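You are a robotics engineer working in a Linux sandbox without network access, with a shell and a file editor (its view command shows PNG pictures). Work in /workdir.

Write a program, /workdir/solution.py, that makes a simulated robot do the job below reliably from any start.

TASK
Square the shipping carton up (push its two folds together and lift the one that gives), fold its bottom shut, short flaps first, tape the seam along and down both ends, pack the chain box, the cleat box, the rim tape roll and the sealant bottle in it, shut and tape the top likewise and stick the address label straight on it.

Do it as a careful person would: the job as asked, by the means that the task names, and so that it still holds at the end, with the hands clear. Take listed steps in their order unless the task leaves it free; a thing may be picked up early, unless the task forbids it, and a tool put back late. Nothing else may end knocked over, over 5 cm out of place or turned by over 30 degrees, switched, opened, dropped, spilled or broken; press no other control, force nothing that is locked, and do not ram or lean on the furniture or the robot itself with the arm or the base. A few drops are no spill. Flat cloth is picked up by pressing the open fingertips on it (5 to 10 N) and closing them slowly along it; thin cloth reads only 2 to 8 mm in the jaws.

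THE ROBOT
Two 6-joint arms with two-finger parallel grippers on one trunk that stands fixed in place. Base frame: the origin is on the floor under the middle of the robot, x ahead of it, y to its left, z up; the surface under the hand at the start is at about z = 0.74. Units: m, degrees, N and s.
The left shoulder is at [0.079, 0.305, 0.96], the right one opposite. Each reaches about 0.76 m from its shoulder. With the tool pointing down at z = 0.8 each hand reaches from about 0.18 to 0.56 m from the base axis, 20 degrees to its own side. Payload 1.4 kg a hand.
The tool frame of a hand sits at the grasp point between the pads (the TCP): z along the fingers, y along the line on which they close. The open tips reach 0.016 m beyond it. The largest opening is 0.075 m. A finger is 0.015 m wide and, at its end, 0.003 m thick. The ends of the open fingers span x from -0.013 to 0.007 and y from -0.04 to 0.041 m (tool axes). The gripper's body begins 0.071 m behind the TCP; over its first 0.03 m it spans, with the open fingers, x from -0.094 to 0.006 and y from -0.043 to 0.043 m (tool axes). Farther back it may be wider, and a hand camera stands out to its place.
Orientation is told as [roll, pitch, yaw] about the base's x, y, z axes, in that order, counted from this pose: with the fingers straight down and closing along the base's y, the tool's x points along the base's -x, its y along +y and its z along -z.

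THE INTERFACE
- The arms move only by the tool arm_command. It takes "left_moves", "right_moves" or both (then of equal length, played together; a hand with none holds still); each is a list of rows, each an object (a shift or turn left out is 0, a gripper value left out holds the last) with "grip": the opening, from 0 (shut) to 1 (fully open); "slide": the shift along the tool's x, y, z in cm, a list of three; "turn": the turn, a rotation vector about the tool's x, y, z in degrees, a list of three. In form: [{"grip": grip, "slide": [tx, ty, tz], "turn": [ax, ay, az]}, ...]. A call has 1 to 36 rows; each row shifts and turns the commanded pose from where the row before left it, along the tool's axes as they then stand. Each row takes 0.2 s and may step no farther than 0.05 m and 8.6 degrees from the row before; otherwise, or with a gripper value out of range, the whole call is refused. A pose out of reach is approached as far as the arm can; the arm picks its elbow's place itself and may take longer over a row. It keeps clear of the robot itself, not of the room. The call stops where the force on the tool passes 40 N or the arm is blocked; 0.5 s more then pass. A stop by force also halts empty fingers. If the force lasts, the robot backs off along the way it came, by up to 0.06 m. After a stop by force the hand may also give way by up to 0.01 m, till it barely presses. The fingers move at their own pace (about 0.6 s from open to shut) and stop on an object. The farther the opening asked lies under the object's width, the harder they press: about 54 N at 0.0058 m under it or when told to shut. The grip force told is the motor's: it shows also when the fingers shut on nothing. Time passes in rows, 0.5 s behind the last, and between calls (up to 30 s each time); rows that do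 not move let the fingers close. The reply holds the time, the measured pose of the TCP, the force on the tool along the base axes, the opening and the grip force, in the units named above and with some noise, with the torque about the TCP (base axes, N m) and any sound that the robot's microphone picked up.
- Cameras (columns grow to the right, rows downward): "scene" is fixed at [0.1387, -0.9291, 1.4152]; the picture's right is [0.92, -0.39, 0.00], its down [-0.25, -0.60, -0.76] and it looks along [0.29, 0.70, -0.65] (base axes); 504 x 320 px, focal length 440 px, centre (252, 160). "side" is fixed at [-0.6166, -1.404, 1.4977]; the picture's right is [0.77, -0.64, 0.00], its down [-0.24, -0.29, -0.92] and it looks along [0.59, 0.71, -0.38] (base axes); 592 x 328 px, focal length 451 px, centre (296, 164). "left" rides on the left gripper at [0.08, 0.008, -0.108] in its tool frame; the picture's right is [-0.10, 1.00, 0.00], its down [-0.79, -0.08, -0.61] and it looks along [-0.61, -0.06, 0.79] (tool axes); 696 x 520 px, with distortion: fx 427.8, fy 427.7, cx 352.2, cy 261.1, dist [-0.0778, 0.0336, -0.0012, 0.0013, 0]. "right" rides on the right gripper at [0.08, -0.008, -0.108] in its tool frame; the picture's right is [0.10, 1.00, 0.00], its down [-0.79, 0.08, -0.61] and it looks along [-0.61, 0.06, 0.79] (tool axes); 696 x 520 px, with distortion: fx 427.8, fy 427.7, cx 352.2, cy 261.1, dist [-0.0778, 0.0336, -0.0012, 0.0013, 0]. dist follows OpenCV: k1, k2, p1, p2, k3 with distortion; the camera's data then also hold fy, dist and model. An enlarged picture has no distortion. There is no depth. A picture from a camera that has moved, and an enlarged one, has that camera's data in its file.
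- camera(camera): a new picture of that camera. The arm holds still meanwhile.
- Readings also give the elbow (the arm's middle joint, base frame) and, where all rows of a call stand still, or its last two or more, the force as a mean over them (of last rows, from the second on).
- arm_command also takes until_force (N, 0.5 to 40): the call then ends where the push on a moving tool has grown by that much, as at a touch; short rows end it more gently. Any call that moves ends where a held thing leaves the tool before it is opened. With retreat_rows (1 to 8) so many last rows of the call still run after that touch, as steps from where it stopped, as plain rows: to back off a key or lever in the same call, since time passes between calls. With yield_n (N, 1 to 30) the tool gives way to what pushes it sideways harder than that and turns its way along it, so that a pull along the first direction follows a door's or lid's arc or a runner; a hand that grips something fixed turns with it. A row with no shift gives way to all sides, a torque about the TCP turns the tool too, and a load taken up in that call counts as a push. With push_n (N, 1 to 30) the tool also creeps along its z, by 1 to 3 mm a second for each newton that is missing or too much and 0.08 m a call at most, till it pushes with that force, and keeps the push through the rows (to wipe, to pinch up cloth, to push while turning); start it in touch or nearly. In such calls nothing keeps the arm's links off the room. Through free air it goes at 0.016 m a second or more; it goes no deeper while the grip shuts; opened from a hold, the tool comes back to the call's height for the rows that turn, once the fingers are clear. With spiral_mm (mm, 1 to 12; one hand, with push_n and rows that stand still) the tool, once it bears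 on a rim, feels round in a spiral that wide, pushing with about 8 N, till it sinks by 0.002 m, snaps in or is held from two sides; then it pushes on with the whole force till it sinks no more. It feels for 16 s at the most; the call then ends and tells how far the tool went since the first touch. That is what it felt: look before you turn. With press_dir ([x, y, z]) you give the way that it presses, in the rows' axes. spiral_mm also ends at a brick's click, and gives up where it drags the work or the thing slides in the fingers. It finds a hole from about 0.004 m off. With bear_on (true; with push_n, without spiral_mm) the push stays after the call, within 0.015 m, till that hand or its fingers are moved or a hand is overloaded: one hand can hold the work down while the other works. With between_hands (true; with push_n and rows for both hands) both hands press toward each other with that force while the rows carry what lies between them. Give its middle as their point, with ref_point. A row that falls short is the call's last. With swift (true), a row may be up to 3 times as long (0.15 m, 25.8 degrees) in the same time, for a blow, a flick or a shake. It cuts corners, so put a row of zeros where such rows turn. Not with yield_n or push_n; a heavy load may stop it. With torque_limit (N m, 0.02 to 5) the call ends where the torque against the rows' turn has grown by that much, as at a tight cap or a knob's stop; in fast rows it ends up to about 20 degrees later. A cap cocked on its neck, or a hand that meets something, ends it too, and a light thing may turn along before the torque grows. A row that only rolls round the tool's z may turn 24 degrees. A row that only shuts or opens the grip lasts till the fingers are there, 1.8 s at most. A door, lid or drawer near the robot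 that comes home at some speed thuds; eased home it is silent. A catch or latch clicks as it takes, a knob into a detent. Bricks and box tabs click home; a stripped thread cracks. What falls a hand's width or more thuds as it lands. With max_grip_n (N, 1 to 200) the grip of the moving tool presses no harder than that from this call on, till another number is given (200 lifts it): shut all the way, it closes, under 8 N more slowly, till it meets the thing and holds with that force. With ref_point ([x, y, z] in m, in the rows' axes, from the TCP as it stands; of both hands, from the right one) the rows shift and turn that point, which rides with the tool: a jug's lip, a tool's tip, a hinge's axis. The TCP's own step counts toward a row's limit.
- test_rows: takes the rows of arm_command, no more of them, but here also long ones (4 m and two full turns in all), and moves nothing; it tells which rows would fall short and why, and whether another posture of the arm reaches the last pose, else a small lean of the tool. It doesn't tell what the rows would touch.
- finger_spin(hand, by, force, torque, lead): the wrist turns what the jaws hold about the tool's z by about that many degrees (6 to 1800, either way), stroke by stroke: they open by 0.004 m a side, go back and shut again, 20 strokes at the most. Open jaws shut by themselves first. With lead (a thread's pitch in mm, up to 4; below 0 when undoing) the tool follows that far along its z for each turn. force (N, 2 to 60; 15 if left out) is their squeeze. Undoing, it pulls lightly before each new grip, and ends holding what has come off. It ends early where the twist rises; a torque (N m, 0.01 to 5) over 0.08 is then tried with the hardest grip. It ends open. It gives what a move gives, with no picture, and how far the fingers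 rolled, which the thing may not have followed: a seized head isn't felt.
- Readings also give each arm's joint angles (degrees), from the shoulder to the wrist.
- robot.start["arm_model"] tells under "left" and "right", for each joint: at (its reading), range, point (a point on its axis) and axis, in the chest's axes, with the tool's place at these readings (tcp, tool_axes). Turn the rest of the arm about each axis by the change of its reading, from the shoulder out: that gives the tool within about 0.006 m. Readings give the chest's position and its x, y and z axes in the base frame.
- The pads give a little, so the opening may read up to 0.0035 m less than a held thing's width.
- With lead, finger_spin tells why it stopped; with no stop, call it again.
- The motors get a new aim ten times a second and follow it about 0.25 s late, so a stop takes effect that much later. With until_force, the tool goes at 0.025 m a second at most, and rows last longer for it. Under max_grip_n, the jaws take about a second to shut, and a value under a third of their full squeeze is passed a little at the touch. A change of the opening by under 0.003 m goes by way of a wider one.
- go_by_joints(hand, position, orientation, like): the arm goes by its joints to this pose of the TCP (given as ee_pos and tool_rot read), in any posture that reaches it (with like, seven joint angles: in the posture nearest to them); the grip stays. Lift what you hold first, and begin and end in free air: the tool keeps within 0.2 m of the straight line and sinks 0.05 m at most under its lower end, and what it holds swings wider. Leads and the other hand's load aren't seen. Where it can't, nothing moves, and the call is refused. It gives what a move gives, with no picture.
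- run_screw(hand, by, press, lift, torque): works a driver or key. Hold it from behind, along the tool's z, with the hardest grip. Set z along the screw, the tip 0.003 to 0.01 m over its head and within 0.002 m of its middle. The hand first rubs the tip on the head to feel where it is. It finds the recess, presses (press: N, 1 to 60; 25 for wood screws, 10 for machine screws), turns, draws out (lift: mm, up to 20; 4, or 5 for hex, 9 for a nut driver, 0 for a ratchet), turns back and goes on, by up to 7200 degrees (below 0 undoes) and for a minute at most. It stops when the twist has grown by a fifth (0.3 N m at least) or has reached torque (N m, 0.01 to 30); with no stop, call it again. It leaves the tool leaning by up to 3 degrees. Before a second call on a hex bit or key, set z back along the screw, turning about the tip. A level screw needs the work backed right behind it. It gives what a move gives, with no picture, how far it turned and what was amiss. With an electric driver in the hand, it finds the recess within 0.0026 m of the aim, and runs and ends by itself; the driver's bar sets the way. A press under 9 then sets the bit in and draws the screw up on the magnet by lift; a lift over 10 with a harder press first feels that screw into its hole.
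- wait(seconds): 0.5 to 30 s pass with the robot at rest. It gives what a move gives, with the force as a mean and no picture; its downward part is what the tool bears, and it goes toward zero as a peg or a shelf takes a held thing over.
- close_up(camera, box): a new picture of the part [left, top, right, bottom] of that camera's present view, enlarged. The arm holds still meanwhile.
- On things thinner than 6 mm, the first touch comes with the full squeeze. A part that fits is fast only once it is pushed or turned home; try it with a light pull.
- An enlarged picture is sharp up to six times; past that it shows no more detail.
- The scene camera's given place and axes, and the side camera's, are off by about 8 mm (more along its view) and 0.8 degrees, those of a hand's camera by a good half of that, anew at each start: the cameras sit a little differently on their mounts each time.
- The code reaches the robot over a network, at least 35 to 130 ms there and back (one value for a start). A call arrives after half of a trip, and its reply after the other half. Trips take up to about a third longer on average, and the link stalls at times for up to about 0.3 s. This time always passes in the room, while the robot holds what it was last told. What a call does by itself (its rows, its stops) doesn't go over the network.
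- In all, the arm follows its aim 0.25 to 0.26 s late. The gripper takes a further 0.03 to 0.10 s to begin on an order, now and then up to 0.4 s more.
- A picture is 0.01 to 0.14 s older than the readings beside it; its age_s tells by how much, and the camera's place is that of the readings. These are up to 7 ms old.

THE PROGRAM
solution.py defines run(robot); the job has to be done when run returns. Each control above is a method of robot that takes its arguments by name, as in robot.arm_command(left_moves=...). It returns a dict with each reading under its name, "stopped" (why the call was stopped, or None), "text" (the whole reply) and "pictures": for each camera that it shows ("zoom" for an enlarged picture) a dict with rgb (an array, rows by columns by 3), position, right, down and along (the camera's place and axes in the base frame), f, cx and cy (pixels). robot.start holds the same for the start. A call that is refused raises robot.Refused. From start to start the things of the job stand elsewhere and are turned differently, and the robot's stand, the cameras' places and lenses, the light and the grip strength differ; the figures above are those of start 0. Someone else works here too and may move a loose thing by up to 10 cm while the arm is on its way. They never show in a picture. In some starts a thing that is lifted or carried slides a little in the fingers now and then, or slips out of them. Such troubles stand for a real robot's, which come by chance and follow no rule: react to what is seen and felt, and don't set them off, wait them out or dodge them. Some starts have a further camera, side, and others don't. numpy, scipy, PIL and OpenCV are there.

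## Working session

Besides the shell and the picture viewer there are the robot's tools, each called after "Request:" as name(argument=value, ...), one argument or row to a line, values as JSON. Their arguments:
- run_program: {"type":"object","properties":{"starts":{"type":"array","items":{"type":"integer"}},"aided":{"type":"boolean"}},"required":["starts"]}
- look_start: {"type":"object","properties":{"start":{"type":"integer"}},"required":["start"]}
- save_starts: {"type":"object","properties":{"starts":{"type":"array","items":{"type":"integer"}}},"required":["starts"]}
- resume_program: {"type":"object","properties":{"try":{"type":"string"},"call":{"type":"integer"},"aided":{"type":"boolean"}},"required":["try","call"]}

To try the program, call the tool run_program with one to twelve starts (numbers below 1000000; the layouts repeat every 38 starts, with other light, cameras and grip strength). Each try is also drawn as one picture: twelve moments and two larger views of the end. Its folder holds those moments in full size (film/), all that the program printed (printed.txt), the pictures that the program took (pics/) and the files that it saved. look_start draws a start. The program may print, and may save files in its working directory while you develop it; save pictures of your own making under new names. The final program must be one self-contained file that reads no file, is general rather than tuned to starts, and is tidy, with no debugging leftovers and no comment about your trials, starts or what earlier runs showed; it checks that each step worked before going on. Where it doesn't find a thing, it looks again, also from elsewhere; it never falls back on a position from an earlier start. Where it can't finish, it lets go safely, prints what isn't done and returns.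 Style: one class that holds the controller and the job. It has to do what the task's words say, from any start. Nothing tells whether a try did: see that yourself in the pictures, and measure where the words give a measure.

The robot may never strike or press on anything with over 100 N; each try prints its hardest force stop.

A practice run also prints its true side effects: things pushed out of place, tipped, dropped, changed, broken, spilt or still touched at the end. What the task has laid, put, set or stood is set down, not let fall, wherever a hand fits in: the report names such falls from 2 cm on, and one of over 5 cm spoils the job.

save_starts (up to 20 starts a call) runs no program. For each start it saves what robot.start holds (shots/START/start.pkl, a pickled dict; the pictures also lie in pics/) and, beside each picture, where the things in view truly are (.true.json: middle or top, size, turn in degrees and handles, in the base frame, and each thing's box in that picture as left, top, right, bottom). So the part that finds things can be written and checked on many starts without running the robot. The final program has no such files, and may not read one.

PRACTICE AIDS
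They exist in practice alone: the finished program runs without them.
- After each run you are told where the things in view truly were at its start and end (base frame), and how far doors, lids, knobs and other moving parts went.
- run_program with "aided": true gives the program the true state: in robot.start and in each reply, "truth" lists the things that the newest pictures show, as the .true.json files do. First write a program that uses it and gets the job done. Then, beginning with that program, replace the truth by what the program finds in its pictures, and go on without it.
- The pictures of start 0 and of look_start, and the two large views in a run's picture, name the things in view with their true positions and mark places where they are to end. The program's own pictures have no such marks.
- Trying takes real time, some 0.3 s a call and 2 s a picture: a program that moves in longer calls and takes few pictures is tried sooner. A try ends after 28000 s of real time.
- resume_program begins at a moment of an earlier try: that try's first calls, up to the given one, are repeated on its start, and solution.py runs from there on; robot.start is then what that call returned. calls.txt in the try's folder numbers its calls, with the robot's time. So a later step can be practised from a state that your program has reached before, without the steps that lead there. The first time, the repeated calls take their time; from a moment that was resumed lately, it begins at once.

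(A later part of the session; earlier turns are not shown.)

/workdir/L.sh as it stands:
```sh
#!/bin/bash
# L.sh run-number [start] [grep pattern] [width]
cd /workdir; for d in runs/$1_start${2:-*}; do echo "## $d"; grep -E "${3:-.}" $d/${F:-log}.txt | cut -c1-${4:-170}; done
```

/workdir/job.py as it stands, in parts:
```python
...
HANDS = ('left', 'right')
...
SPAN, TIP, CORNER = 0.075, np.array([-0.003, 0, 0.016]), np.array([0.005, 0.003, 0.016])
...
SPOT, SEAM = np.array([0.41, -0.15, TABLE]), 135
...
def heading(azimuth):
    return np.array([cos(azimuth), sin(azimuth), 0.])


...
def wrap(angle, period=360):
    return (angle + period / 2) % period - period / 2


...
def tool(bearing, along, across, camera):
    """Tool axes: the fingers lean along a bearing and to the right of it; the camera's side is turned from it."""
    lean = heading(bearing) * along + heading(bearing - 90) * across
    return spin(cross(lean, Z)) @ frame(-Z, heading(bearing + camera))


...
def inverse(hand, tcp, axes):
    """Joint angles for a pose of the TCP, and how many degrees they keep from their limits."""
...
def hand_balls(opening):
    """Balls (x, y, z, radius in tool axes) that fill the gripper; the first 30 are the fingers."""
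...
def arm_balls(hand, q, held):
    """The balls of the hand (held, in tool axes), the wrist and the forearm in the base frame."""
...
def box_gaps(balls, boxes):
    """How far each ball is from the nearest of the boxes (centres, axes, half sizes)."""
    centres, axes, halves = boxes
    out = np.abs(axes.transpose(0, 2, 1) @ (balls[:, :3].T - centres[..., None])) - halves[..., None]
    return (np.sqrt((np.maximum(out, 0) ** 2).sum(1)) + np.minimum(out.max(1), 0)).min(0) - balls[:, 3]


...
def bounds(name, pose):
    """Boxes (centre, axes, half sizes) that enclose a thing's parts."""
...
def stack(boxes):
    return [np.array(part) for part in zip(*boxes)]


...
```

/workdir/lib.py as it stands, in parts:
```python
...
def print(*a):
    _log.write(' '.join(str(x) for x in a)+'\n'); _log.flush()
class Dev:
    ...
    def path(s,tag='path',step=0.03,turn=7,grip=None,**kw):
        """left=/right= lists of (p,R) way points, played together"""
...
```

```bash
cd /workdir && cat tmp/tp.py; ./L.sh 068 31 'tape|label|Trying|TROUBLE' 200; awk '/^== 6/{p=1} /^== 7/{p=0} p' runs/068_start31/trace.txt | grep roller | cut -c1-150
```

```text
"""tp.py run:call ... : crops of the carton in the views of the first find after that call"""
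from off import *
ims=[]
for a in sys.argv[1:]:
    run,n=a.split(':'); R=Rec(run); f=[f for f in R.finds if f['name'] in('carton','loose label') and f['n']>=int(n) and len(f['views'])>=3][0]; f=R.pick(f['name'],f['n'])
    pose=f['things']['carton'].copy(); pose[9:]=90
    row=[crop(R.P,v,'carton',pose,330,pad=1.05,lines=False) for v in f['v'][:4]]; row=[r if r is not None else np.zeros((330,330,3),np.uint8) for r in row]
    ims+=row+[row[0]*0]*(4-len(row))
sheet(ims,4)
## runs/068_start31
   [38] found tape gun 23v 0.95/548 u0.3 [459 -621 769] 11  err [0 5 0] 1.0
   [38] found address label 23v 0.83/209 u0.8 [611 8 814] -82  err [-9 5 -1] 4.4
   [38] found rim tape roll 23v 0.96/248 u0.3 [367 192 754] 0  err [-5 3 1] 0.0
    carton [0 0 -2] 0.8 card gun [2 3 -1] 0.7 label [-5 5 -2] 1.1 chain [-2 2 -1] 1.3 cleat [-1 0 0] -0.1 roll [-3 1 2] 0.0 bottle [0 0 -1] 0.0
== 6 tape the bottom [call 237, t 528, real 528, cpu 51]
   [251] found tape gun 3v 0.86/219 u0.4 [457 -623 769] 10  err [1 2 0] 0.4
   [254] glance tape gun 1v 1.00/99 u0.6 [458 -626 770] 10  err [1 -1 1] 0.3
   tape [25 25 25 25 24 23 21 28 28 28 27 28  0  0 22 22] [2 2 2 2 2 2 2 1 1 1 1 1 0 0 1 1]
   !! TROUBLE ['pack:1350', 'carry:1266', 'glance:899']
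Trying to pack the chain box: the chain box is not where it was
== 11 pack the rim tape roll [call 516, t 1120, real 1200, cpu 78]
   [531] found rim tape roll 3v 0.75/110 u0.5 [366 192 754] 0  err [-3 1 1] 0.0
   carry left rim tape roll [366, 192, 754] -> [340, 40, 754] open 74
   [533] glance rim tape roll 1v 1.00/62 u0.4 [366 191 754] 0  err [-3 1 1] 0.0
   [551] found rim tape roll 3v 1.00/60 u0.5 [339 36 754] 90  err [-2 -1 1] 0.0
   carry right rim tape roll [338, 36, 755] -> [352, -156, 763] open 74
   [555] glance rim tape roll 1v 1.00/60 u0.6 [347 37 754] 90  err [6 0 1] 0.0
== 15 tape the top [call 683, t 1474, real 1645, cpu 91]
   [697] found tape gun 3v 0.98/213 u0.3 [455 -615 769] 14  err [1 2 0] 0.2
   [699] glance tape gun 1v 1.00/98 u0.6 [455 -618 769] 14  err [2 -2 0] 0.2
   tape [23 23 24 24 24 24 24 24 25 25 24 23 11  9  0  0] [4 3 3 3 3 3 4 2 2 2 3 3 1 1 0 0]
== 16 stick the label on [call 755, t 1630, real 1939, cpu 96]
   [767] found address label 3v 0.99/224 u0.4 [616 9 812] -86  err [-1 4 -3] 0.3
   [771] glance address label 1v 0.99/69 u0.7 [614 7 812] -85  err [-3 3 -3] 0.5
   [807] found loose label 3v 1.00/55 u0.9 [414 -171 848] 221  err [3 2 -2] -0.6
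The carton is packed, taped and labelled.
   [266] roller goal [-143 0 -50] read [-148 4 -46] true [-145 2 -44] F [0 0 0] 
   [267] roller goal [-122 0 -50] read [-125 2 -46] true [-124 1 -44] F [0 0 0] 
   [268] roller goal [-119 0 -50] read [-120 2 -43] true [-117 2 -42] F [5 1 -2] 
   [269] roller goal [-120 -1 -45] read [-120 0 -42] true [-118 0 -40] F [5 1 -1]  rip
   [270] roller goal [-120 -1 -3] read [-119 -5 -3] true [-116 -5 -1] F [5 1 -1]  rip rip
   [271] roller goal [-119 2 13] read [-96 5 12] true [-95 5 14] F [1 0 -1] 
   [272] roller goal [-100 2 13] read [-89 4 15] true [-87 3 15] F [0 1 -7]  rip
   [273] roller goal [-90 2 13] read [-89 4 15] true [-86 4 14] F [0 0 -7] 
   [274] roller goal [-65 -1 15] read [-75 -2 15] true [-71 -2 14] F [1 0 -6]  rip
   [275] roller goal [-30 0 15] read [-41 -2 15] true [-39 -3 14] F [1 0 -6]  rip
   [280] roller goal [0 1 15] read [-8 -1 15] true [-5 -1 14] F [0 0 -7]  rip
   [281] roller goal [35 2 15] read [25 -4 15] true [28 -4 14] F [1 -1 -6]  rip
   [282] roller goal [70 4 15] read [61 -5 13] true [62 -5 14] F [0 0 -6]  rip
   [283] roller goal [100 7 13] read [89 -1 12] true [92 -1 13] F [2 -1 -5]  rip
   [284] roller goal [112 8 10] read [126 14 -3] true [129 14 -2] F [1 -2 0]  rip
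   [285] roller goal [126 8 2] read [128 11 3] true [130 10 5] F [0 -1 0] 
   [286] roller goal [126 8 2] read [127 9 3] true [130 8 3] F [1 -1 1] 
   [287] roller goal [124 8 -8] read [128 10 -5] true [130 9 -4] F [-1 1 0] 
   [288] roller goal [118 8 -8] read [116 12 6] true [121 8 2] F [-6 0 -2]  rip
   [289] roller goal [116 0 -17] read [117 8 -8] true [121 4 -12] F [-5 -1 -1]  rip
   [290] roller goal [117 -5 -37] read [118 2 -30] true [122 -2 -34] F [-4 -2 0]  rip
   [291] roller goal [118 -6 -57] read [118 1 -50] true [122 -3 -54] F [-4 -2 0]  rip
   [292] roller goal [118 -7 -57] read [121 0 -51] true [126 -3 -52] F [-4 0 -1]  snap
   [293] roller goal [159 0 -40] read [161 4 -37] true [166 4 -35] F [0 0 -1] 
```

```bash
cd /workdir && ./py tmp/tp.py 068_start31:304 068_start31:745 068_start31:800 && ls runs/068_start31 | head -40
```

```text
bare.png
calls.txt
film
film.png
finds.pkl
log.txt
pics
printed.txt
solution.py
start.pkl
state0.pkl
state1.pkl
state10.pkl
state11.pkl
state12.pkl
state13.pkl
state14.pkl
state15.pkl
state16.pkl
state2.pkl
state3.pkl
state4.pkl
state5.pkl
state6.pkl
state7.pkl
state8.pkl
state9.pkl
trace.txt
views.pkl
```

View /workdir/tmp/m.png

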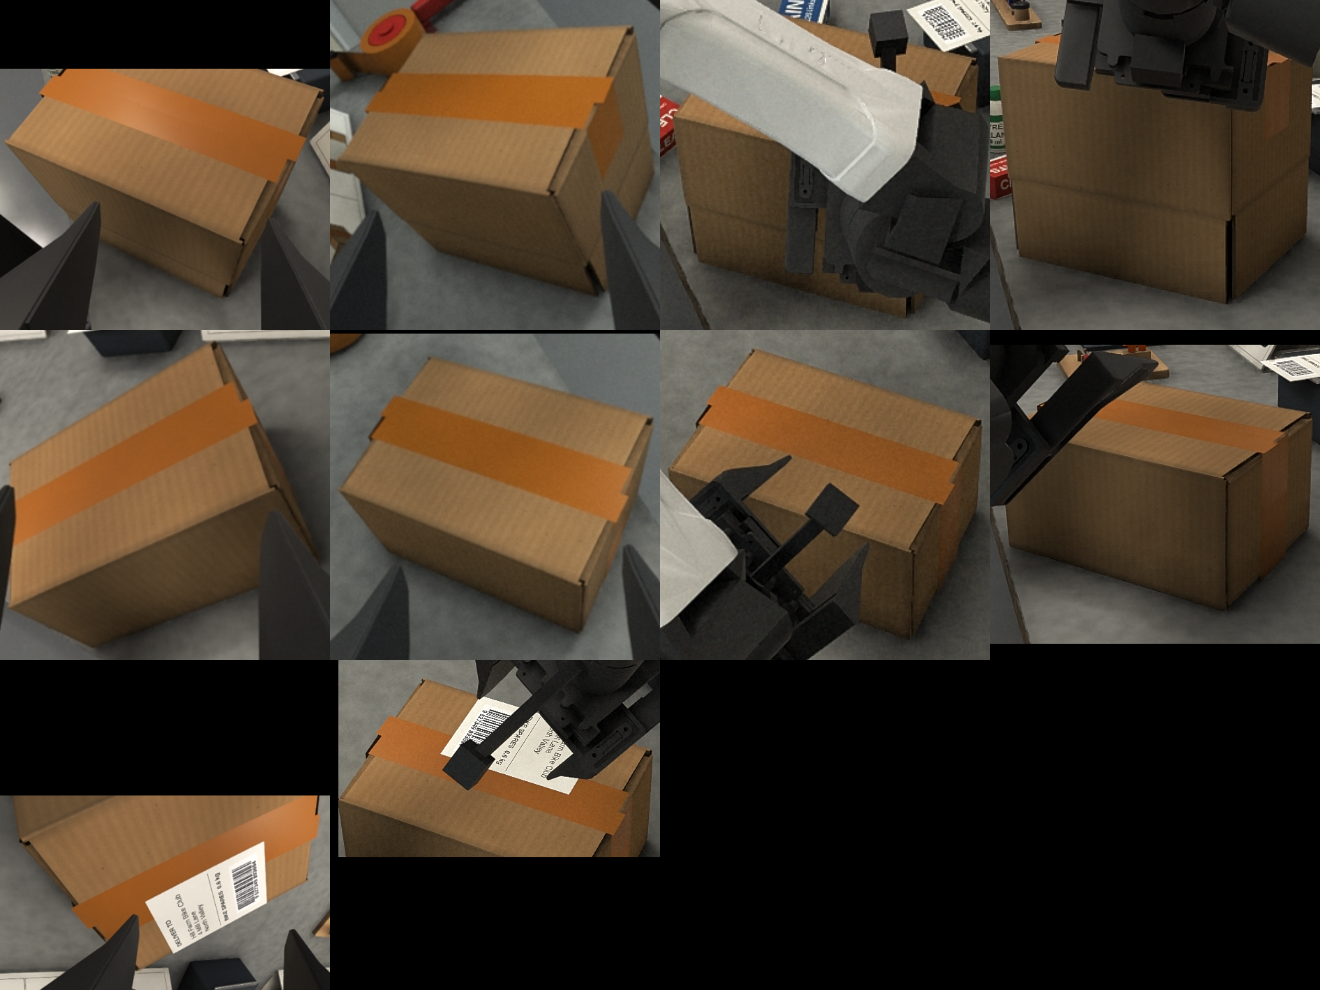

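```bash
cd /workdir && for d in runs/06[678]_start*; do c=$(grep -c 'carry ' $d/log.txt); g=$(grep -c 'glance tape gun' $d/log.txt); echo "$d carries $c guns $g $(grep -E 'left the tool' $d/log.txt | grep -E 'Trying|resync' | sed 's/Trying to //; s/: the arms.*//' | cut -c1-30| tr '\n' ';')"; done; grep -B6 -A3 'Trying.*left the tool' runs/068_start4/trace.txt | cut -c1-200 | head -70
```

```text
runs/066_start0 carries 9 guns 3 
runs/066_start12 carries 3 guns 2 
runs/066_start23 carries 2 guns 0 
runs/066_start29 carries 1 guns 0 
runs/066_start37 carries 10 guns 2 pack the chain box;
runs/066_start9 carries 3 guns 0 
runs/067_start12 carries 3 guns 0 
runs/067_start15 carries 2 guns 0 
runs/067_start23 carries 2 guns 0 
runs/067_start29 carries 2 guns 0 
runs/067_start36 carries 1 guns 1 
runs/067_start9 carries 4 guns 0 
runs/068_start15 carries 2 guns 0 
runs/068_start16 carries 10 guns 1 
runs/068_start23 carries 10 guns 4 
runs/068_start24 carries 3 guns 3 
runs/068_start28 carries 5 guns 1    resync right stopped (right;
runs/068_start29 carries 3 guns 0 make room;
runs/068_start31 carries 11 guns 2 
runs/068_start4 carries 4 guns 3 make room;make room;tape the bottom;
   [49] carry:1268 |l [423 86 775] e[-1 1 -1] a0 F[0 -1 -2] w68
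   [50] carry:1269 |l [422 85 753] e[-2 0 -1] a1 F[0 -1 -2] w68
   [52] carry:1278 |l [425 87 816] e[1 3 2] a0 F[0 0 -1] w51
   !! TROUBLE ['clear:1332', 'set_aside:1314', 'carry:1279', 'travel:612', 'move:497', 'command:503']
   [54] at |l [429 88 822] e[0 0 0] a0 F[0 0 0] |r [51 -580 981] e[0 0 0] a0 F[0 1 -1] w75
        fB=0 lB=0 rB=-0 lT=0 lW=2 None
Trying to make room: the arms stopped: stopped in row 3 (left hand): the held thing left the tool; the commanded pose is now the measured one
   [55] let_go:1546 |l [433 85 825] e[4 -2 3] a1 F[0 0 -1] |r [50 -581 982] e[-1 -2 1] a0 F[0 0 0] w75
   [56] let_go:1558 |l [431 88 860] e[3 0 -2] a0 F[0 0 0]
   [57] let_go:1558 |l [431 87 899] e[3 -1 -3] a0 F[0 0 1]
--
   [74] carry:1269 |l [421 89 753] e[-1 0 -1] a0 F[0 0 0] w68
   [76] carry:1278 |l [418 89 811] e[-4 0 -3] a1 F[0 0 1] w50
   [77] carry:1279 |l [440 120 815] e[0 0 1] a0 F[0 0 0] w50
   !! TROUBLE ['clear:1332', 'set_aside:1314', 'carry:1281', 'shift:522', 'go:518', 'move:497', 'command:503']
   [79] at |l [441 119 777] e[0 0 0] a0 F[0 0 1] |r [50 -580 980] e[0 0 0] a0 F[-1 1 0] w75
        fB=0 lB=0 lT=0 lW=2 None
Trying to make room: the arms stopped: stopped in row 4 (left hand): the held thing left the tool; the commanded pose is now the measured one
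   [80] let_go:1546 |l [444 120 777] e[3 0 0] a1 F[0 0 0] |r [52 -583 980] e[2 -2 -1] a1 F[0 0 0] w75
   [81] let_go:1558 |l [442 121 813] e[1 1 -4] a0 F[0 0 1]
   [82] let_go:1558 |l [441 121 853] e[0 1 -4] a0 F[0 0 2]
--
   [501] take_gun:1371 |r [376 -723 800] e[1 -2 4] a1 F[0 0 -1] w75
   [502] take_gun:1372 |r [375 -721 795] e[0 1 -1] a0 F[0 0 -1] w75
   [503] take_gun:1373 |r [388 -717 766] e[0 3 -3] a1 F[0 0 0] w75
   !! TROUBLE ['tape:1441', 'take_gun:1381', 'go:518', 'move:497', 'command:503']
   [506] at |l [51 579 979] e[0 0 0] a0 F[0 0 1] w75 |r [615 -714 922] e[0 0 0] a0 F[0 0 -3]
         ([378, -216, 869], -38.0, 90)
Trying to tape the bottom: the arms stopped: stopped in row 7 (right hand): the held thing left the tool; the commanded pose is now the measured one
   [507] let_go:1546 |l [50 581 979] e[-1 2 0] a0 F[0 0 0] w75 |r [625 -713 973] e[9 1 51] a6 F[0 0 -3]
   [508] let_go:1558 |r [386 -726 914] e[-1 -1 -5] a1 F[0 0 0]
   [509] let_go:1558 |r [386 -724 956] e[-2 0 -3] a0 F[0 0 0]
```

```bash
cd /workdir && ls runs/068_start28/film runs/044_start37/film | head -40; cat mont.py | head -20; python3 mont.py tmp/m.png 3 0.8 $(ls runs/068_start28/film/* | tail -2) $(ls runs/044_start37/film/* | tail -1); grep -A12 'Trying to tape the bottom: the arms' runs/068_start4/log.txt | cut -c1-150 | head -16
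```

```text
runs/044_start37/film:
00_150s.png
01_160s.png
02_160s.png
03_169s.png
04_169s.png
05_183s.png
06_183s.png
07_198s.png
08_198s.png
09_209s.png
10_209s.png
11_218s.png

runs/068_start28/film:
00_0s.png
01_29s.png
02_62s.png
03_93s.png
04_166s.png
05_218s.png
06_269s.png
07_342s.png
08_431s.png
09_535s.png
10_666s.png
11_813s.png
import sys, cv2, numpy as np
def montage(files, out, cols=3, scale=1.0, labels=None, crop=None):
    ims=[]
    for i,f in enumerate(files):
        im=cv2.imread(f) if isinstance(f,str) else f
        if crop: im=im[crop[1]:crop[3],crop[0]:crop[2]]
        im=cv2.resize(im,None,fx=scale,fy=scale,interpolation=cv2.INTER_CUBIC if scale>1 else cv2.INTER_AREA)
        lab=labels[i] if labels else (f[-40:] if isinstance(f,str) else '')
        cv2.putText(im,str(lab),(4,14),0,0.45,(0,255,255),1)
        ims.append(im)
    h=max(i.shape[0] for i in ims); w=max(i.shape[1] for i in ims)
    rows=(len(ims)+cols-1)//cols
    M=np.zeros((rows*h,cols*w,3),np.uint8)
    for k,im in enumerate(ims):
        r,c=divmod(k,cols); M[r*h:r*h+im.shape[0],c*w:c*w+im.shape[1]]=im
    cv2.imwrite(out,M)
if __name__=='__main__':
    montage(sys.argv[4:],sys.argv[1],int(sys.argv[2]),float(sys.argv[3]))
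Trying to tape the bottom: the arms stopped: stopped in row 7 (right hand): the held thing left the tool; the commanded pose is now the measured one
   resync left None
   resync right None
gave up
finished t 1054 real 1218 cpu 73 mem 191
```

View /workdir/tmp/m.png

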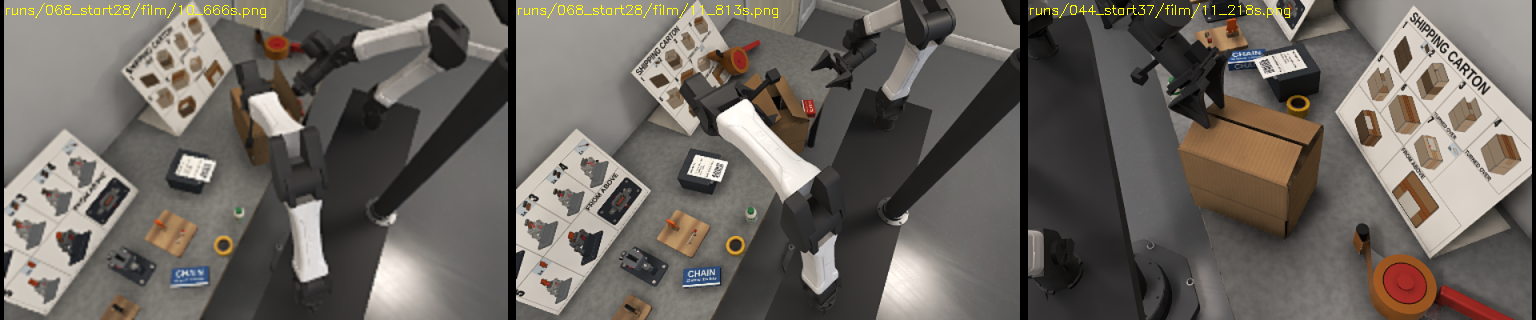

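```bash
cd /workdir && for s in 31 23 16; do echo "## $s"; awk '/^== 9/{p=1} /^== 13/{p=0} p' runs/068_start$s/trace.txt | grep -E '^==|carry:1283|carry:1289|carry right' | awk '/^==/{print; next} {print}' | grep -vE '\|l ' | cut -c1-120; done; cat tmp/fit.py | head -40
```

```text
## 31
== 9 pack the chain box [call 348, t 755, real 752, cpu 60]
   carry right chain box [398, 58, 757] -> [401, -115, 765] open 68
   carry right chain box [397, 56, 757] -> [401, -115, 765] open 68
   [454] carry:1283 |r [402 -114 798] e[1 1 5] a1 F[0 0 0] w50
   [455] carry:1289 |r [402 -115 797] e[1 0 5] a1 F[0 1 0] w59
== 10 pack the cleat box [call 457, t 995, real 1048, cpu 72]
   carry right cleat box [359, 60, 756] -> [458, -192, 764] open 63
   [512] carry:1283 |r [459 -190 793] e[1 2 1] a1 F[1 0 -2] w45
   [513] carry:1289 |r [459 -191 792] e[1 0 0] a0 F[0 0 -1] w54
== 11 pack the rim tape roll [call 516, t 1120, real 1200, cpu 78]
   carry right rim tape roll [338, 36, 755] -> [352, -156, 763] open 74
   [566] carry:1283 |r [327 -169 805] e[-25 -13 14] a6 F[-1 -1 -3] w55
   [567] carry:1289 |r [325 -173 802] e[-27 -17 11] a7 F[-1 0 -2] w64
== 12 pack the sealant bottle [call 570, t 1242, real 1343, cpu 85]
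   carry right sealant bottle [280, 157, 783] -> [370, -210, 791] open 54
   [602] carry:1283 |r [337 -222 807] e[-34 -12 12] a7 F[-2 -1 -3] w34
   [603] carry:1289 |r [326 -226 806] e[-44 -16 11] a10 F[-1 -1 -1] w43
## 23
== 9 pack the chain box [call 428, t 913, real 944, cpu 66]
   carry right chain box [411, 42, 757] -> [397, -116, 765] open 68
   [477] carry:1283 |r [397 -115 794] e[1 1 1] a1 F[0 -1 1] w50
   [478] carry:1289 |r [396 -115 793] e[0 1 1] a1 F[0 -1 1] w59
== 10 pack the cleat box [call 480, t 1039, real 1099, cpu 73]
   carry right cleat box [353, 59, 756] -> [451, -193, 764] open 63
   [530] carry:1283 |r [452 -193 792] e[1 0 0] a1 F[1 -1 -3] w44
   [531] carry:1289 |r [450 -194 790] e[-2 -1 -2] a0 F[1 -1 -2] w53
== 11 pack the rim tape roll [call 534, t 1168, real 1244, cpu 80]
   carry right rim tape roll [332, 39, 755] -> [346, -153, 763] open 74
   [586] carry:1283 |r [346 -154 791] e[0 -1 0] a1 F[0 -1 -2] w55
   [587] carry:1289 |r [346 -155 791] e[0 -1 0] a1 F[0 -1 -2] w64
== 12 pack the sealant bottle [call 590, t 1300, real 1384, cpu 86]
   carry right sealant bottle [332, 38, 783] -> [379, -198, 791] open 54
   [638] carry:1283 |r [379 -199 796] e[0 -1 2] a1 F[0 -1 -3] w35
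   [639] carry:1289 |r [379 -199 796] e[0 -1 2] a1 F[0 -1 -3] w44
## 16
== 9 pack the chain box [call 486, t 1006, real 1139, cpu 71]
   carry right chain box [488, -25, 757] -> [397, -119, 765] open 60
   [541] carry:1283 |r [397 -118 794] e[0 1 1] a1 F[0 0 0] w50
   [542] carry:1289 |r [397 -118 793] e[0 1 1] a1 F[0 0 -1] w59
== 10 pack the cleat box [call 544, t 1132, real 1298, cpu 78]
   carry right cleat box [429, 57, 756] -> [452, -196, 764] open 63
   [596] carry:1283 |r [453 -196 792] e[1 0 0] a1 F[1 -1 -2] w45
   [597] carry:1289 |r [450 -196 790] e[-2 -1 -2] a1 F[1 -1 -1] w54
== 11 pack the rim tape roll [call 600, t 1253, real 1427, cpu 83]
   carry right rim tape roll [408, 40, 755] -> [347, -157, 763] open 74
   [650] carry:1283 |r [347 -157 792] e[0 0 1] a1 F[0 0 -1] w55
   [651] carry:1289 |r [347 -157 791] e[0 0 0] a1 F[0 0 -1] w64
== 12 pack the sealant bottle [call 654, t 1370, real 1544, cpu 88]
   carry right sealant bottle [345, 119, 783] -> [379, -202, 791] open 54
   [687] carry:1283 |r [382 -201 796] e[3 1 2] a1 F[0 -1 -1] w35
   [688] carry:1289 |r [380 -202 795] e[1 0 0] a1 F[0 -1 0] w44
import sys; sys.path.insert(0,'/workdir')
from job import *
import itertools
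psi=135; D=heading(psi); N=heading(psi-90); c=np.array([.41,-.15,TABLE]); A=np.column_stack([D,N,Z])
def boxes(c):
    return (np.array([c+D*.105+Z*.09,c-D*.105+Z*.09,c+N*.0765+Z*.092,c-N*.0765+Z*.092,c]),np.array([A]*5),
       np.array([[.0015,.078,.09],[.0015,.078,.09],[.107,.0015,.092],[.107,.0015,.092],[.1,.07,.008]]))
HB=hand_balls(.058); B=boxes(c)
ors=[(a,b,k) for a in range(-35,31,5) for b in range(-30,31,5) for k in range(0,360,10)]
Rs=np.array([tool(psi,*o) for o in ors]); rel=np.einsum('oij,bj->obi',Rs,HB[:,:3])
for h in HANDS:
  for z in (.78,.79,.805,.825):
    print(h,z)
    for n in (.045,.03,.015,0,-.015,-.03,-.045):
        row=''
        for a in (.06,.045,.03,.015,0,-.015,-.03,-.045,-.06):
            p=c+D*a+N*n; p[2]=z
            P=(rel+p-c)@A
            # quick: walls
            def seg(u,w,lim,top):
                d=lim-np.abs(u); up=P[...,2]-top
                return np.where(up>0,np.hypot(d,up),d)
            g=np.minimum(np.minimum(seg(P[...,0],0,.1035,.179),seg(P[...,1],0,.075,.183)),P[...,2]-.004)-HB[:,3]
            g=g.min(1); best=None
            for i in np.argsort(-g)[:400]:
                if inverse(h,p,Rs[i])[1]>8: best=i; break
            row+=' %3d(%3d%4d%4d)'%(g[best]*1e3,*ors[best]) if best is not None and g[best]>-.003 else ' '*17
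        print('%4d'%(n*1e3),row)
```

```bash
cd /workdir && cat > tmp/fit2.py <<'E'
import sys; sys.path.insert(0,'/workdir')
from job import *
from scipy.optimize import minimize
seam=float(sys.argv[1]) if len(sys.argv)>1 else 135
pose=np.r_[SPOT,seam,0,0,0,0,0,0,0,0,0]; D,N=heading(seam),heading(seam-90)
B=stack([(c,a,h-[.0015,0,0]) for c,a,h in bounds('carton',pose)])
rng=np.random.default_rng(0)
def clear(hand,v,h,body):
    al,ac,lean,side,cam=v
    ax=tool(seam+cam,lean,side,0); g=1
    for up in(0,.03,.06,.09,.12):
        p=SPOT+D*al/1000+N*ac/1000+Z*(.006+h+up)
        q,m=inverse(hand,p-ax@TIP,ax)
        if m<8: return -.05+m/1000
        g=min(g,box_gaps(arm_balls(hand,q,body),B).min())
    return g
body=hand_balls(.06)
for hand in HANDS[::-1]:
  for h in(.045,.035,.028,.02,.014):
    V=rng.uniform([-75,-45,-35,-20,0],[75,45,35,20,360],(6000,5)); s=np.array([clear(hand,v,h,body) for v in V]); out=[]
    for i in np.argsort(-s)[:14]:
        r=minimize(lambda v:-clear(hand,v,h,body),V[i],method='Nelder-Mead',options=dict(initial_simplex=V[i]+np.vstack([np.zeros(5),np.eye(5)*8]),maxfev=400))
        if all(abs(wrap(r.x[4]-o[1][4]))>30 for o in out): out.append((-r.fun,r.x))
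    print(hand,h,*['%.0f%s'%(g*1e3,np.round(x).astype(int).tolist()) for g,x in sorted(out,key=lambda o:-o[0])],flush=True)
E
time ./py tmp/fit2.py
```

```text
right 0.045 17[-49, 12, 23, -13, 179] 14[79, 10, 15, 6, -7]
right 0.035 13[-42, 5, 21, -9, 183] 9[22, 33, 13, 6, 333] 1[57, -4, 1, 13, 6] 1[-13, 3, -20, 17, 88]
right 0.028 1[68, 12, 7, 11, 0] 1[-53, 12, -11, -12, 168] 1[50, -26, -12, 14, 103]
right 0.02 1[42, -57, -3, 2, 95] 1[14, 4, -17, 5, 2]
right 0.014 7[-24, -2, 11, -13, 167] 1[48, 6, -1, 5, 354] 1[6, -38, -7, -16, 103]
left 0.045 3[52, 29, -26, 13, 357] 1[8, -33, -14, -19, 87] 1[2, 15, -18, 19, 261]
left 0.035 1[8, 37, -7, 20, 258] 0[21, -2, -26, -3, 341] -0[0, -16, -22, -14, 25]
left 0.028 1[62, -16, -12, -16, 360] 0[-27, -4, -30, 21, 269] -1[18, 10, -25, 9, 312]
left 0.02 1[-11, 28, -4, 25, 265] 1[70, -14, -9, -19, 2] 1[21, -27, -9, -18, 83]
left 0.014 1[-32, -42, 0, -31, 92] 1[62, 16, -12, 4, 350] 1[26, 35, -9, 17, 286]
real	1m3.485s
user	1m2.558s
sys	0m0.109s
```

```bash
cd /workdir && cat > tmp/fit2.py <<'E'
import sys; sys.path.insert(0,'/workdir')
from job import *
from scipy.optimize import differential_evolution
seam=float(sys.argv[1]) if len(sys.argv)>1 else 135
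D,N=heading(seam),heading(seam-90); A=np.column_stack([D,-N,Z]); c=SPOT
B=stack([(c+s*D*(.1035+.1)+Z*.0895,A,np.array([.1,.3,.0895])) for s in(1,-1)]+[(c+s*N*(.075+.1)+Z*.0915,A,np.array([.3,.1,.0915])) for s in(1,-1)])
B2=stack([(c+s*D*.105+Z*.0895,A,np.array([.0015,.078,.0895])) for s in(1,-1)]+[(c+s*N*.0765+Z*.0915,A,np.array([.107,.0015,.0915])) for s in(1,-1)])
def clear(hand,v,h,body,ups=(0,)):
    al,ac,lean,side,cam=v
    ax=tool(seam+cam,lean,side,0); g=1
    for up in ups:
        p=SPOT+D*al/1000+N*ac/1000+Z*(.006+h+up)
        q,m=inverse(hand,p-ax@TIP,ax)
        if m<8: return -.05+m/1000
        b=arm_balls(hand,q,body)
        g=min(g,box_gaps(b[:len(body)],B).min(),box_gaps(b[len(body):],B2).min())
    return g
body=hand_balls(.06)
for hand in HANDS[::-1]:
  for h in(.04,.03,.022,.014):
    out=[]
    for cam in(0,90,180,270):
        r=differential_evolution(lambda v:-clear(hand,v,h,body),[(-75,75),(-45,45),(-35,35),(-25,25),(cam-45,cam+45)],maxiter=60,popsize=10,seed=1,polish=False,tol=0)
        out.append((-r.fun,r.x,clear(hand,r.x,h,body,(.02,.04,.06,.08,.1,.12,.15))))
    print(hand,h,*['%.0f/%.0f%s'%(g*1e3,g2*1e3,np.round(x).astype(int).tolist()) for g,x,g2 in out],flush=True)
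E
time ./py tmp/fit2.py
```

```text
right 0.04 8/8[22, -4, 9, 9, 17] -3/-3[-75, -45, 15, -8, 135] 16/16[-47, 10, 22, -11, 183] 4/4[73, 42, 28, -9, 315]
right 0.03 8/8[21, 35, 13, 6, -28] -11/-46[11, -26, 4, 9, 135] 11/11[-40, 5, 20, -9, 183] 3/3[74, 44, 32, -7, 315]
right 0.022 4/4[15, 11, 3, 16, 18] -15/-45[48, -38, 17, -13, 68] 9/9[-35, 2, 19, -9, 183] -1/-1[25, 43, 20, 7, 315]
right 0.014 2/2[11, 7, 1, 13, 20] -16/-44[20, -30, 10, 19, 135] 8/8[-32, 6, 18, -10, 184] 0/0[75, 42, 33, -7, 315]
left 0.04 -1/-46[-68, -24, -35, -24, 8] -1/-43[1, -45, 17, -5, 105] -42/-43[42, -44, 34, -20, 220] 0/-54[-3, 45, 20, 8, 241]
left 0.03 0/-48[-67, 23, -35, 24, -27] -8/-46[-7, -45, 22, -4, 106] -42/-42[70, -24, 32, -14, 223] -7/-45[-32, 45, 23, 6, 240]
left 0.022 1/1[-69, -22, -35, -25, 27] -8/-43[-1, -42, 6, -25, 52] -42/-42[69, -21, 25, -19, 223] -14/-43[-15, 32, 21, 7, 239]
left 0.014 1/1[-69, -23, -35, -25, 28] -8/-43[-4, -41, 4, -25, 50] -42/-42[68, -29, 22, -20, 222] -16/-16[3, 28, 21, 11, 239]
real	0m25.044s
user	0m23.762s
sys	0m0.125s
```

```bash
cd /workdir && cat > tmp/fit3.py <<'E'
import sys; sys.path.insert(0,'/workdir')
from job import *
from scipy.optimize import differential_evolution, minimize
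seam=135; D,N=heading(seam),heading(seam-90); A=np.column_stack([D,-N,Z]); c=SPOT
B=stack([(c+s*D*(.1035+.1)+Z*.0895,A,np.array([.1,.3,.0895])) for s in(1,-1)]+[(c+s*N*(.075+.1)+Z*.0915,A,np.array([.3,.1,.0915])) for s in(1,-1)])
B2=stack([(c+s*D*.105+Z*.0895,A,np.array([.0015,.078,.0895])) for s in(1,-1)]+[(c+s*N*.0765+Z*.0915,A,np.array([.107,.0015,.0915])) for s in(1,-1)])
def clear(v,h,body):
    al,ac,lean,side,cam=v
    ax=tool(seam+cam,lean,side,0); g=1
    for up in (0,.05,.1):
        p=SPOT+D*al/1000+N*ac/1000+Z*(.006+h+up)
        q,m=inverse('right',p-ax@TIP,ax)
        if m<10: return -.05+m/1000
        b=arm_balls('right',q,body)
        g=min(g,box_gaps(b[:len(body)],B).min(),box_gaps(b[len(body):],B2).min())
    return g
name,h,w=sys.argv[1],float(sys.argv[2]),float(sys.argv[3]); body=hand_balls(w); side=float(sys.argv[4])
rng=np.random.default_rng(0)
print(name,h)
for ac in(50,35,20,5,-10,-25,-40,-52):
    row=''
    for al in eval(sys.argv[5]):
        V=rng.uniform([-10,-side,0],[32,side,360],(260,3)); f=lambda v:-clear([al,ac,v[0],np.clip(v[1],-side,side),v[2]],h,body); s=np.array([f(v) for v in V])
        r=min((minimize(f,V[i],method='Nelder-Mead',options=dict(initial_simplex=V[i]+np.vstack([np.zeros(3),np.eye(3)*6]),maxfev=90)) for i in np.argsort(s)[:3]),key=lambda r:r.fun)
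        row+='%3.0f(%3.0f%4.0f%4.0f)'%(-r.fun*1e3,r.x[0],np.clip(r.x[1],-side,side),wrap(r.x[2])) if r.fun<-.002 else ' '*16
    print('%3d'%ac,row,flush=True)
E
(./py tmp/fit3.py flat .031 .06 14 '(65,50,35,20,5,-10,-25,-40,-55)' > tmp/a.txt; ./py tmp/fit3.py bottle .058 .046 8 '(22,11,0,-11,-22)' >> tmp/a.txt) & ./py tmp/fit3.py stacked .056 .055 14 '(22,11,0,-11,-22)' > tmp/b.txt;  ./py tmp/fit3.py flat .044 .06 14 '(65,50,35,20,5,-10,-25,-40,-55)' >> tmp/b.txt; wait; cat tmp/a.txt tmp/b.txt
```

```text
flat 0.031
 50                                                                                                                                                 
 35   6( 25   1 -31)  7( 21   3 -31)  8( 17   4 -30)  8( 13   7 -29)  2(  8  13 -31)  3(  7 -14-179)  5( 16 -14-177)  3( 18 -14-178)                
 20   3( 23  -0 -23)  3( 18   1 -24)  4( 14   1 -23)  5( 10   2 -22)  2(  6  14  -6)  3(  7  -8-180)  7( 14 -10-177) 11( 21 -14-179)  6( 24 -14 180)
  5                                                   5(  6  14  18)  2(  3  14   7)                  8( 11 -12 168) 11( 20 -11 180)  9( 24 -14 175)
-10                                                   4(  7   8  19)  2(  4  -1  -6)  3(  6  -4 171)  6( 11  -8 166)  5( 16  -8 171)  5( 22  -4-179)
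-25                                                                                                                                                 
-40                                                                                                                                                 
-52                                                                                                                                                 
bottle 0.058
 50   3( 28   2 -48)  3( 22   8 -47)  3( 15   8 -46)                                
 35  14( 11   8 -27) 11(  4   8 -28)  5(  5   8 -40)  5(  7  -8-177)  5( 13  -8-176)
 20  15(  8   4 -19) 10(  4   3  -6)  6( -0   0  -0) 10(  3  -1-178) 14(  7  -5 180)
  5  15(  8   2  -9) 10(  4   1  -6)  6( -0   1 179) 10(  4   4 175) 14(  7  -0 174)
-10  15(  8  -2   9) 10(  4  -2   6)  6( -0   0-180) 10(  4   4 174) 15(  8   4 171)
-25  15(  7  -2  25) 10(  3  -5  28)  6( -0   8 149) 10(  3   5 152) 15(  7   3 156)
-40  10(  9   1  47)  7(  6  -4  98)  8(  8   8  62) 10(  9   3 138) 11( 10   3 138)
-52  10(  9  -3 102) 10( 10  -3 101) 11( 10  -4 101) 11( 10  -4 101) 11( 10  -4 101)
stacked 0.056
 50                                                                                 
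 35  11( 15  14 -23) 10(  5   9 -30)  6(  2  13 -33)  7(  6 -14-178)  7( 12 -14-177)
 20  14(  9   5  -9)  9(  4   4  -6)  5(  0  -1-179)  9(  4  -4-178) 13(  8  -8-178)
  5  13(  8   1  -3)  9(  4   3  -6)  5(  0   6 178)  9(  4   0 174) 13(  8  -2 175)
-10  14(  8  -0  10)  9(  4  -3   6)  5(  0   1 179)  9(  4   3 174) 14(  8   4 171)
-25  11(  7  -4  23)  9(  5  -7   5)  4( -1  -8  30)  9(  4   7 177) 12(  8   5 159)
-40   6(  7  -4  98)  6(  7  -4  98)  6(  7   4  82)  7(  9   3 137)  7( 10   1 137)
-52   8(  9  -3 102)  9( 10  -3 103)  9( 10  -4 103)  9( 10  -4 103)  9( 10  -4 103)
flat 0.044
 50                                                                                                                                                 
 35   8( 25  10 -24)  9( 22  13 -23)  9( 20  14 -23)  8( 14  14 -23)  3(  5  12  -5)  4(  7 -14-177)  5( 15 -14-177)  4( 25 -14-177)                
 20  10( 22   7 -14) 10( 18   5 -15) 11( 15   4 -16) 10( 11   5 -11)  4(  4   2  -5)  5(  6  -4 179) 10( 12  -6-177) 14( 18 -11-179) 15( 23 -14 180)
  5   9( 20   6  -6)  9( 17   4  -8)  9( 14   5  -7)  9( 10   1  -9)  4(  4  -1   5)  5(  6  -2-177) 10( 11  -5 173) 15( 18  -7-178) 14( 21 -14 171)
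-10   7( 16   3  -1)  7( 16   3   0)  7( 13   3   1)  9(  9   4  12)  4(  4  -1   5)  6(  6   2 173) 11( 10  -5 164) 10( 13  -8 162)  9( 16 -11 160)
-25                                   3(  9   3  25)  5(  7  -0  24)  4(  4  -5   5)  5(  6   6 176)  6(  8  -0 155)  5( 11  -3 154)  4( 13  -5 153)
-40                                                                                                                                                 
-52                                                                                                                                                 
```

```bash
cd /workdir && awk '/^== 6/{p=1} p' runs/068_start24/trace.txt | grep -E 'roller|Trying|tape \[' | tail -n +24 | cut -c1-110; echo; awk '/^== 15/{p=1} p' runs/068_start23/trace.txt | grep -E 'roller|Trying|tape \[' | tail -n +10 | cut -c1-110
```

```text
   [469] roller goal [-122 0 -50] read [-123 1 -47] true [-125 0 -46] F [0 0 0] 
   [470] roller goal [-119 0 -50] read [-118 1 -49] true [-119 -1 -49] F [5 0 -1] 
   [471] roller goal [-118 -1 -45] read [-116 -3 -49] true [-119 -5 -49] F [5 0 0] 
   [472] roller goal [-116 1 -3] read [-112 -8 -6] true [-114 -11 -7] F [5 2 -1]  rip rip
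   [473] roller goal [-112 6 13] read [-90 6 15] true [-92 5 15] F [1 1 -1] 
   [474] roller goal [-94 6 13] read [-83 7 17] true [-84 5 14] F [0 1 -7] 
   [475] roller goal [-84 6 13] read [-83 7 17] true [-84 6 14] F [0 0 -8] 
   [476] roller goal [-59 2 17] read [-67 0 16] true [-71 -2 15] F [1 -1 -6] 
   [477] roller goal [-24 1 16] read [-35 -2 16] true [-37 -4 15] F [1 0 -6]  snap rip
Trying to tape the bottom: the tape has torn
   [522] roller goal [-144 0 -50] read [-144 -2 -49] true [-148 0 -48] F [0 0 -1] 
   [523] roller goal [-122 0 -50] read [-123 -1 -48] true [-125 1 -47] F [0 0 -1] 
   [524] roller goal [-118 0 -50] read [-114 -2 -49] true [-117 -1 -49] F [4 1 -1] 
   [525] roller goal [-114 1 -45] read [-114 -4 -49] true [-116 -3 -49] F [5 1 -1] 
   [526] roller goal [-114 4 -3] read [-109 -7 -8] true [-111 -6 -8] F [4 2 -1]  rip
   [527] roller goal [-109 8 13] read [-89 9 14] true [-92 9 15] F [1 0 -1] 
   [528] roller goal [-91 8 13] read [-79 7 16] true [-81 8 14] F [0 1 -8] 
   [529] roller goal [-81 8 13] read [-79 7 17] true [-79 8 14] F [0 1 -8] 
   [530] roller goal [-56 4 17] read [-64 3 16] true [-66 4 14] F [1 0 -6]  rip
   [531] roller goal [-21 2 16] read [-31 -1 16] true [-34 -1 14] F [1 0 -7]  rip
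   [532] roller goal [9 3 16] read [2 -2 16] true [-1 -1 14] F [0 1 -7]  rip
   [533] roller goal [44 4 16] read [37 -2 14] true [33 -1 14] F [0 0 -7]  rip
   [534] roller goal [79 6 14] read [76 0 13] true [71 2 13] F [-1 2 -8]  rip
   [535] roller goal [109 6 13] read [106 -1 13] true [100 2 14] F [-2 3 -8]  rip
   [536] roller goal [121 7 11] read [120 4 12] true [116 8 14] F [0 1 -4]  rip
   [537] roller goal [136 7 3] read [136 4 5] true [131 9 8] F [-1 2 -1] 
   [538] roller goal [136 7 3] read [136 6 5] true [133 10 7] F [-2 3 -1] 
   [539] roller goal [134 7 -7] read [136 6 -4] true [132 10 -2] F [-2 3 -1] 
   [540] roller goal [128 7 -7] read [88 -17 18] true [83 -13 21] F [-4 4 -1]  rip snap
Trying to tape the bottom: the tape gun is caught

   [799] roller goal [-144 0 -50] read [-143 4 -45] true [-138 2 -44] F [0 1 -2] 
   [800] roller goal [-122 0 -50] read [-123 3 -47] true [-120 -1 -45] F [0 1 -1] 
   [801] roller goal [-118 0 -50] read [-123 5 -45] true [-120 0 -44] F [5 0 -1]  rip
   [802] roller goal [-123 -3 -45] read [-123 3 -43] true [-121 -1 -43] F [5 0 0] 
   [803] roller goal [-123 -4 -3] read [-123 -1 -2] true [-121 -5 -2] F [5 0 0]  rip rip
   [804] roller goal [-123 -4 13] read [-95 2 15] true [-91 -2 16] F [0 1 -2] 
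Trying to tape the top: the tape gun is caught
   [846] roller goal [-144 0 -50] read [-141 4 -48] true [-139 -6 -54] F [0 0 -1] 
   [847] roller goal [-121 0 -50] read [-123 4 -46] true [-121 -7 -52] F [0 0 -1] 
   [848] roller goal [-118 0 -50] read [-122 6 -43] true [-122 -6 -50] F [5 1 -1]  rip
   [849] roller goal [-122 -3 -45] read [-122 4 -42] true [-121 -6 -49] F [5 -1 0] 
   [850] roller goal [-122 -6 -3] read [-122 0 -1] true [-120 -11 -8] F [5 -1 0]  rip rip
   [851] roller goal [-122 -6 13] read [-112 1 19] true [-113 -10 13] F [1 1 -2] 
   [852] roller goal [-104 -6 13] read [-119 -9 15] true [-118 -21 7] F [2 1 -6] 
   [853] roller goal [-94 -6 13] read [-125 -34 -5] true [-125 -46 -12] F [3 1 -3] 
Trying to tape the top: the tape gun is caught
```

```bash
cd /workdir && awk '/^== 6/{p=1} p' runs/068_start4/trace.txt | grep -E 'roller|Trying|tape \[|put_gun_back:139[45]|found tape' | cut -c1-120 | awk 'NR<=4 || NR>=13' | head -50
```

```text
   [367] found tape gun 3v 0.94/240 u0.5 [447 -683 771] 9  err [-3 0 2] -0.8
   [384] roller goal [-144 0 -50] read [-146 3 -52] true [-146 0 -48] F [0 -1 1] 
   [385] roller goal [-121 0 -50] read [-125 3 -51] true [-122 0 -47] F [0 -1 1] 
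   [386] roller goal [-119 0 -50] read [-118 3 -49] true [-117 0 -47] F [4 0 0] 
   [399] roller goal [37 0 11] read [28 -2 10] true [29 -10 14] F [1 -2 -5]  rip
   [400] roller goal [72 1 10] read [64 -2 9] true [64 -10 14] F [2 -2 -4]  rip
   [401] roller goal [102 3 9] read [95 2 9] true [95 -7 15] F [3 -3 -4]  rip
   [402] roller goal [114 2 7] read [123 7 -4] true [126 -1 0] F [2 -2 1] 
   [403] roller goal [128 2 0] read [124 2 0] true [129 -5 4] F [2 -2 2] 
   [404] roller goal [128 2 0] read [128 2 1] true [131 -6 5] F [2 -3 1] 
   [405] roller goal [126 2 -10] read [124 3 -9] true [128 -4 -4] F [1 -2 1] 
   [406] roller goal [120 2 -10] read [93 -6 8] true [97 -13 14] F [0 -4 0]  rip
Trying to tape the bottom: the tape gun is caught
   [416] put_gun_back:1394 |r [392 -718 804] e[11 -7 20] a4 F[-1 0 -3] w22
   [417] put_gun_back:1395 |r [398 -720 797] e[17 -9 28] a6 F[-2 0 -5] w22
   [436] found tape gun 3v 0.98/222 u0.5 [461 -696 771] 11  err [-4 0 2] -0.4
   [448] roller goal [-144 0 -50] read [-144 4 -49] true [-142 1 -46] F [0 0 0] 
   [449] roller goal [-122 0 -50] read [-124 4 -50] true [-124 1 -46] F [0 0 0] 
   [450] roller goal [-119 0 -50] read [-121 4 -50] true [-119 1 -47] F [5 0 0] 
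   [451] roller goal [-121 -2 -45] read [-120 -2 -49] true [-119 -4 -47] F [5 0 0] 
   [452] roller goal [-120 -1 -3] read [-119 -6 -8] true [-117 -9 -5] F [5 1 0]  rip rip
   [453] roller goal [-119 3 13] read [-96 7 12] true [-94 3 15] F [1 -1 0] 
   [454] roller goal [-101 3 13] read [-89 6 13] true [-87 2 15] F [0 0 -7] 
   [455] roller goal [-91 3 13] read [-90 5 13] true [-86 2 14] F [0 0 -7] 
   [456] roller goal [-66 -1 13] read [-76 1 13] true [-74 -3 15] F [1 0 -6]  rip
   [457] roller goal [-31 -1 13] read [-44 -2 13] true [-40 -6 15] F [1 -1 -6]  rip
   [458] roller goal [-1 0 13] read [-10 -2 12] true [-8 -7 15] F [1 0 -6]  rip
   [459] roller goal [34 1 12] read [28 -3 11] true [28 -9 15] F [1 0 -6]  rip
   [460] roller goal [69 3 11] read [62 -2 10] true [64 -8 14] F [2 -1 -5]  rip
   [461] roller goal [99 4 10] read [93 2 9] true [96 -4 13] F [3 -2 -4]  rip
   [462] roller goal [111 3 7] read [106 5 9] true [110 -1 13] F [4 -4 -1] 
   [463] roller goal [126 3 0] read [122 3 -1] true [126 -2 4] F [2 -2 1] 
   [464] roller goal [126 3 0] read [124 3 -1] true [128 -2 3] F [3 -3 2] 
   [465] roller goal [126 3 0] read [127 4 0] true [132 -1 4] F [3 -3 2] 
   [466] roller goal [124 3 -10] read [121 2 -9] true [126 -3 -3] F [0 0 0] 
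   [467] roller goal [118 3 -10] read [110 0 -4] true [115 -4 0] F [-4 0 0]  rip
   [468] roller goal [110 3 -19] read [58 -24 10] true [65 -29 13] F [3 -4 1]  snap
Trying to tape the bottom: the tape gun is caught
   [478] put_gun_back:1394 |r [384 -710 789] e[3 1 5] a1 F[0 0 0] w22
   [479] put_gun_back:1395 |r [387 -714 780] e[6 -3 11] a2 F[0 0 -1] w22
   [498] found tape gun 3v 0.99/228 u0.4 [456 -688 771] 11  err [-2 0 2] -0.3
Trying to tape the bottom: the arms stopped: stopped in row 7 (right hand): the held thing left the tool; the commanded 
```

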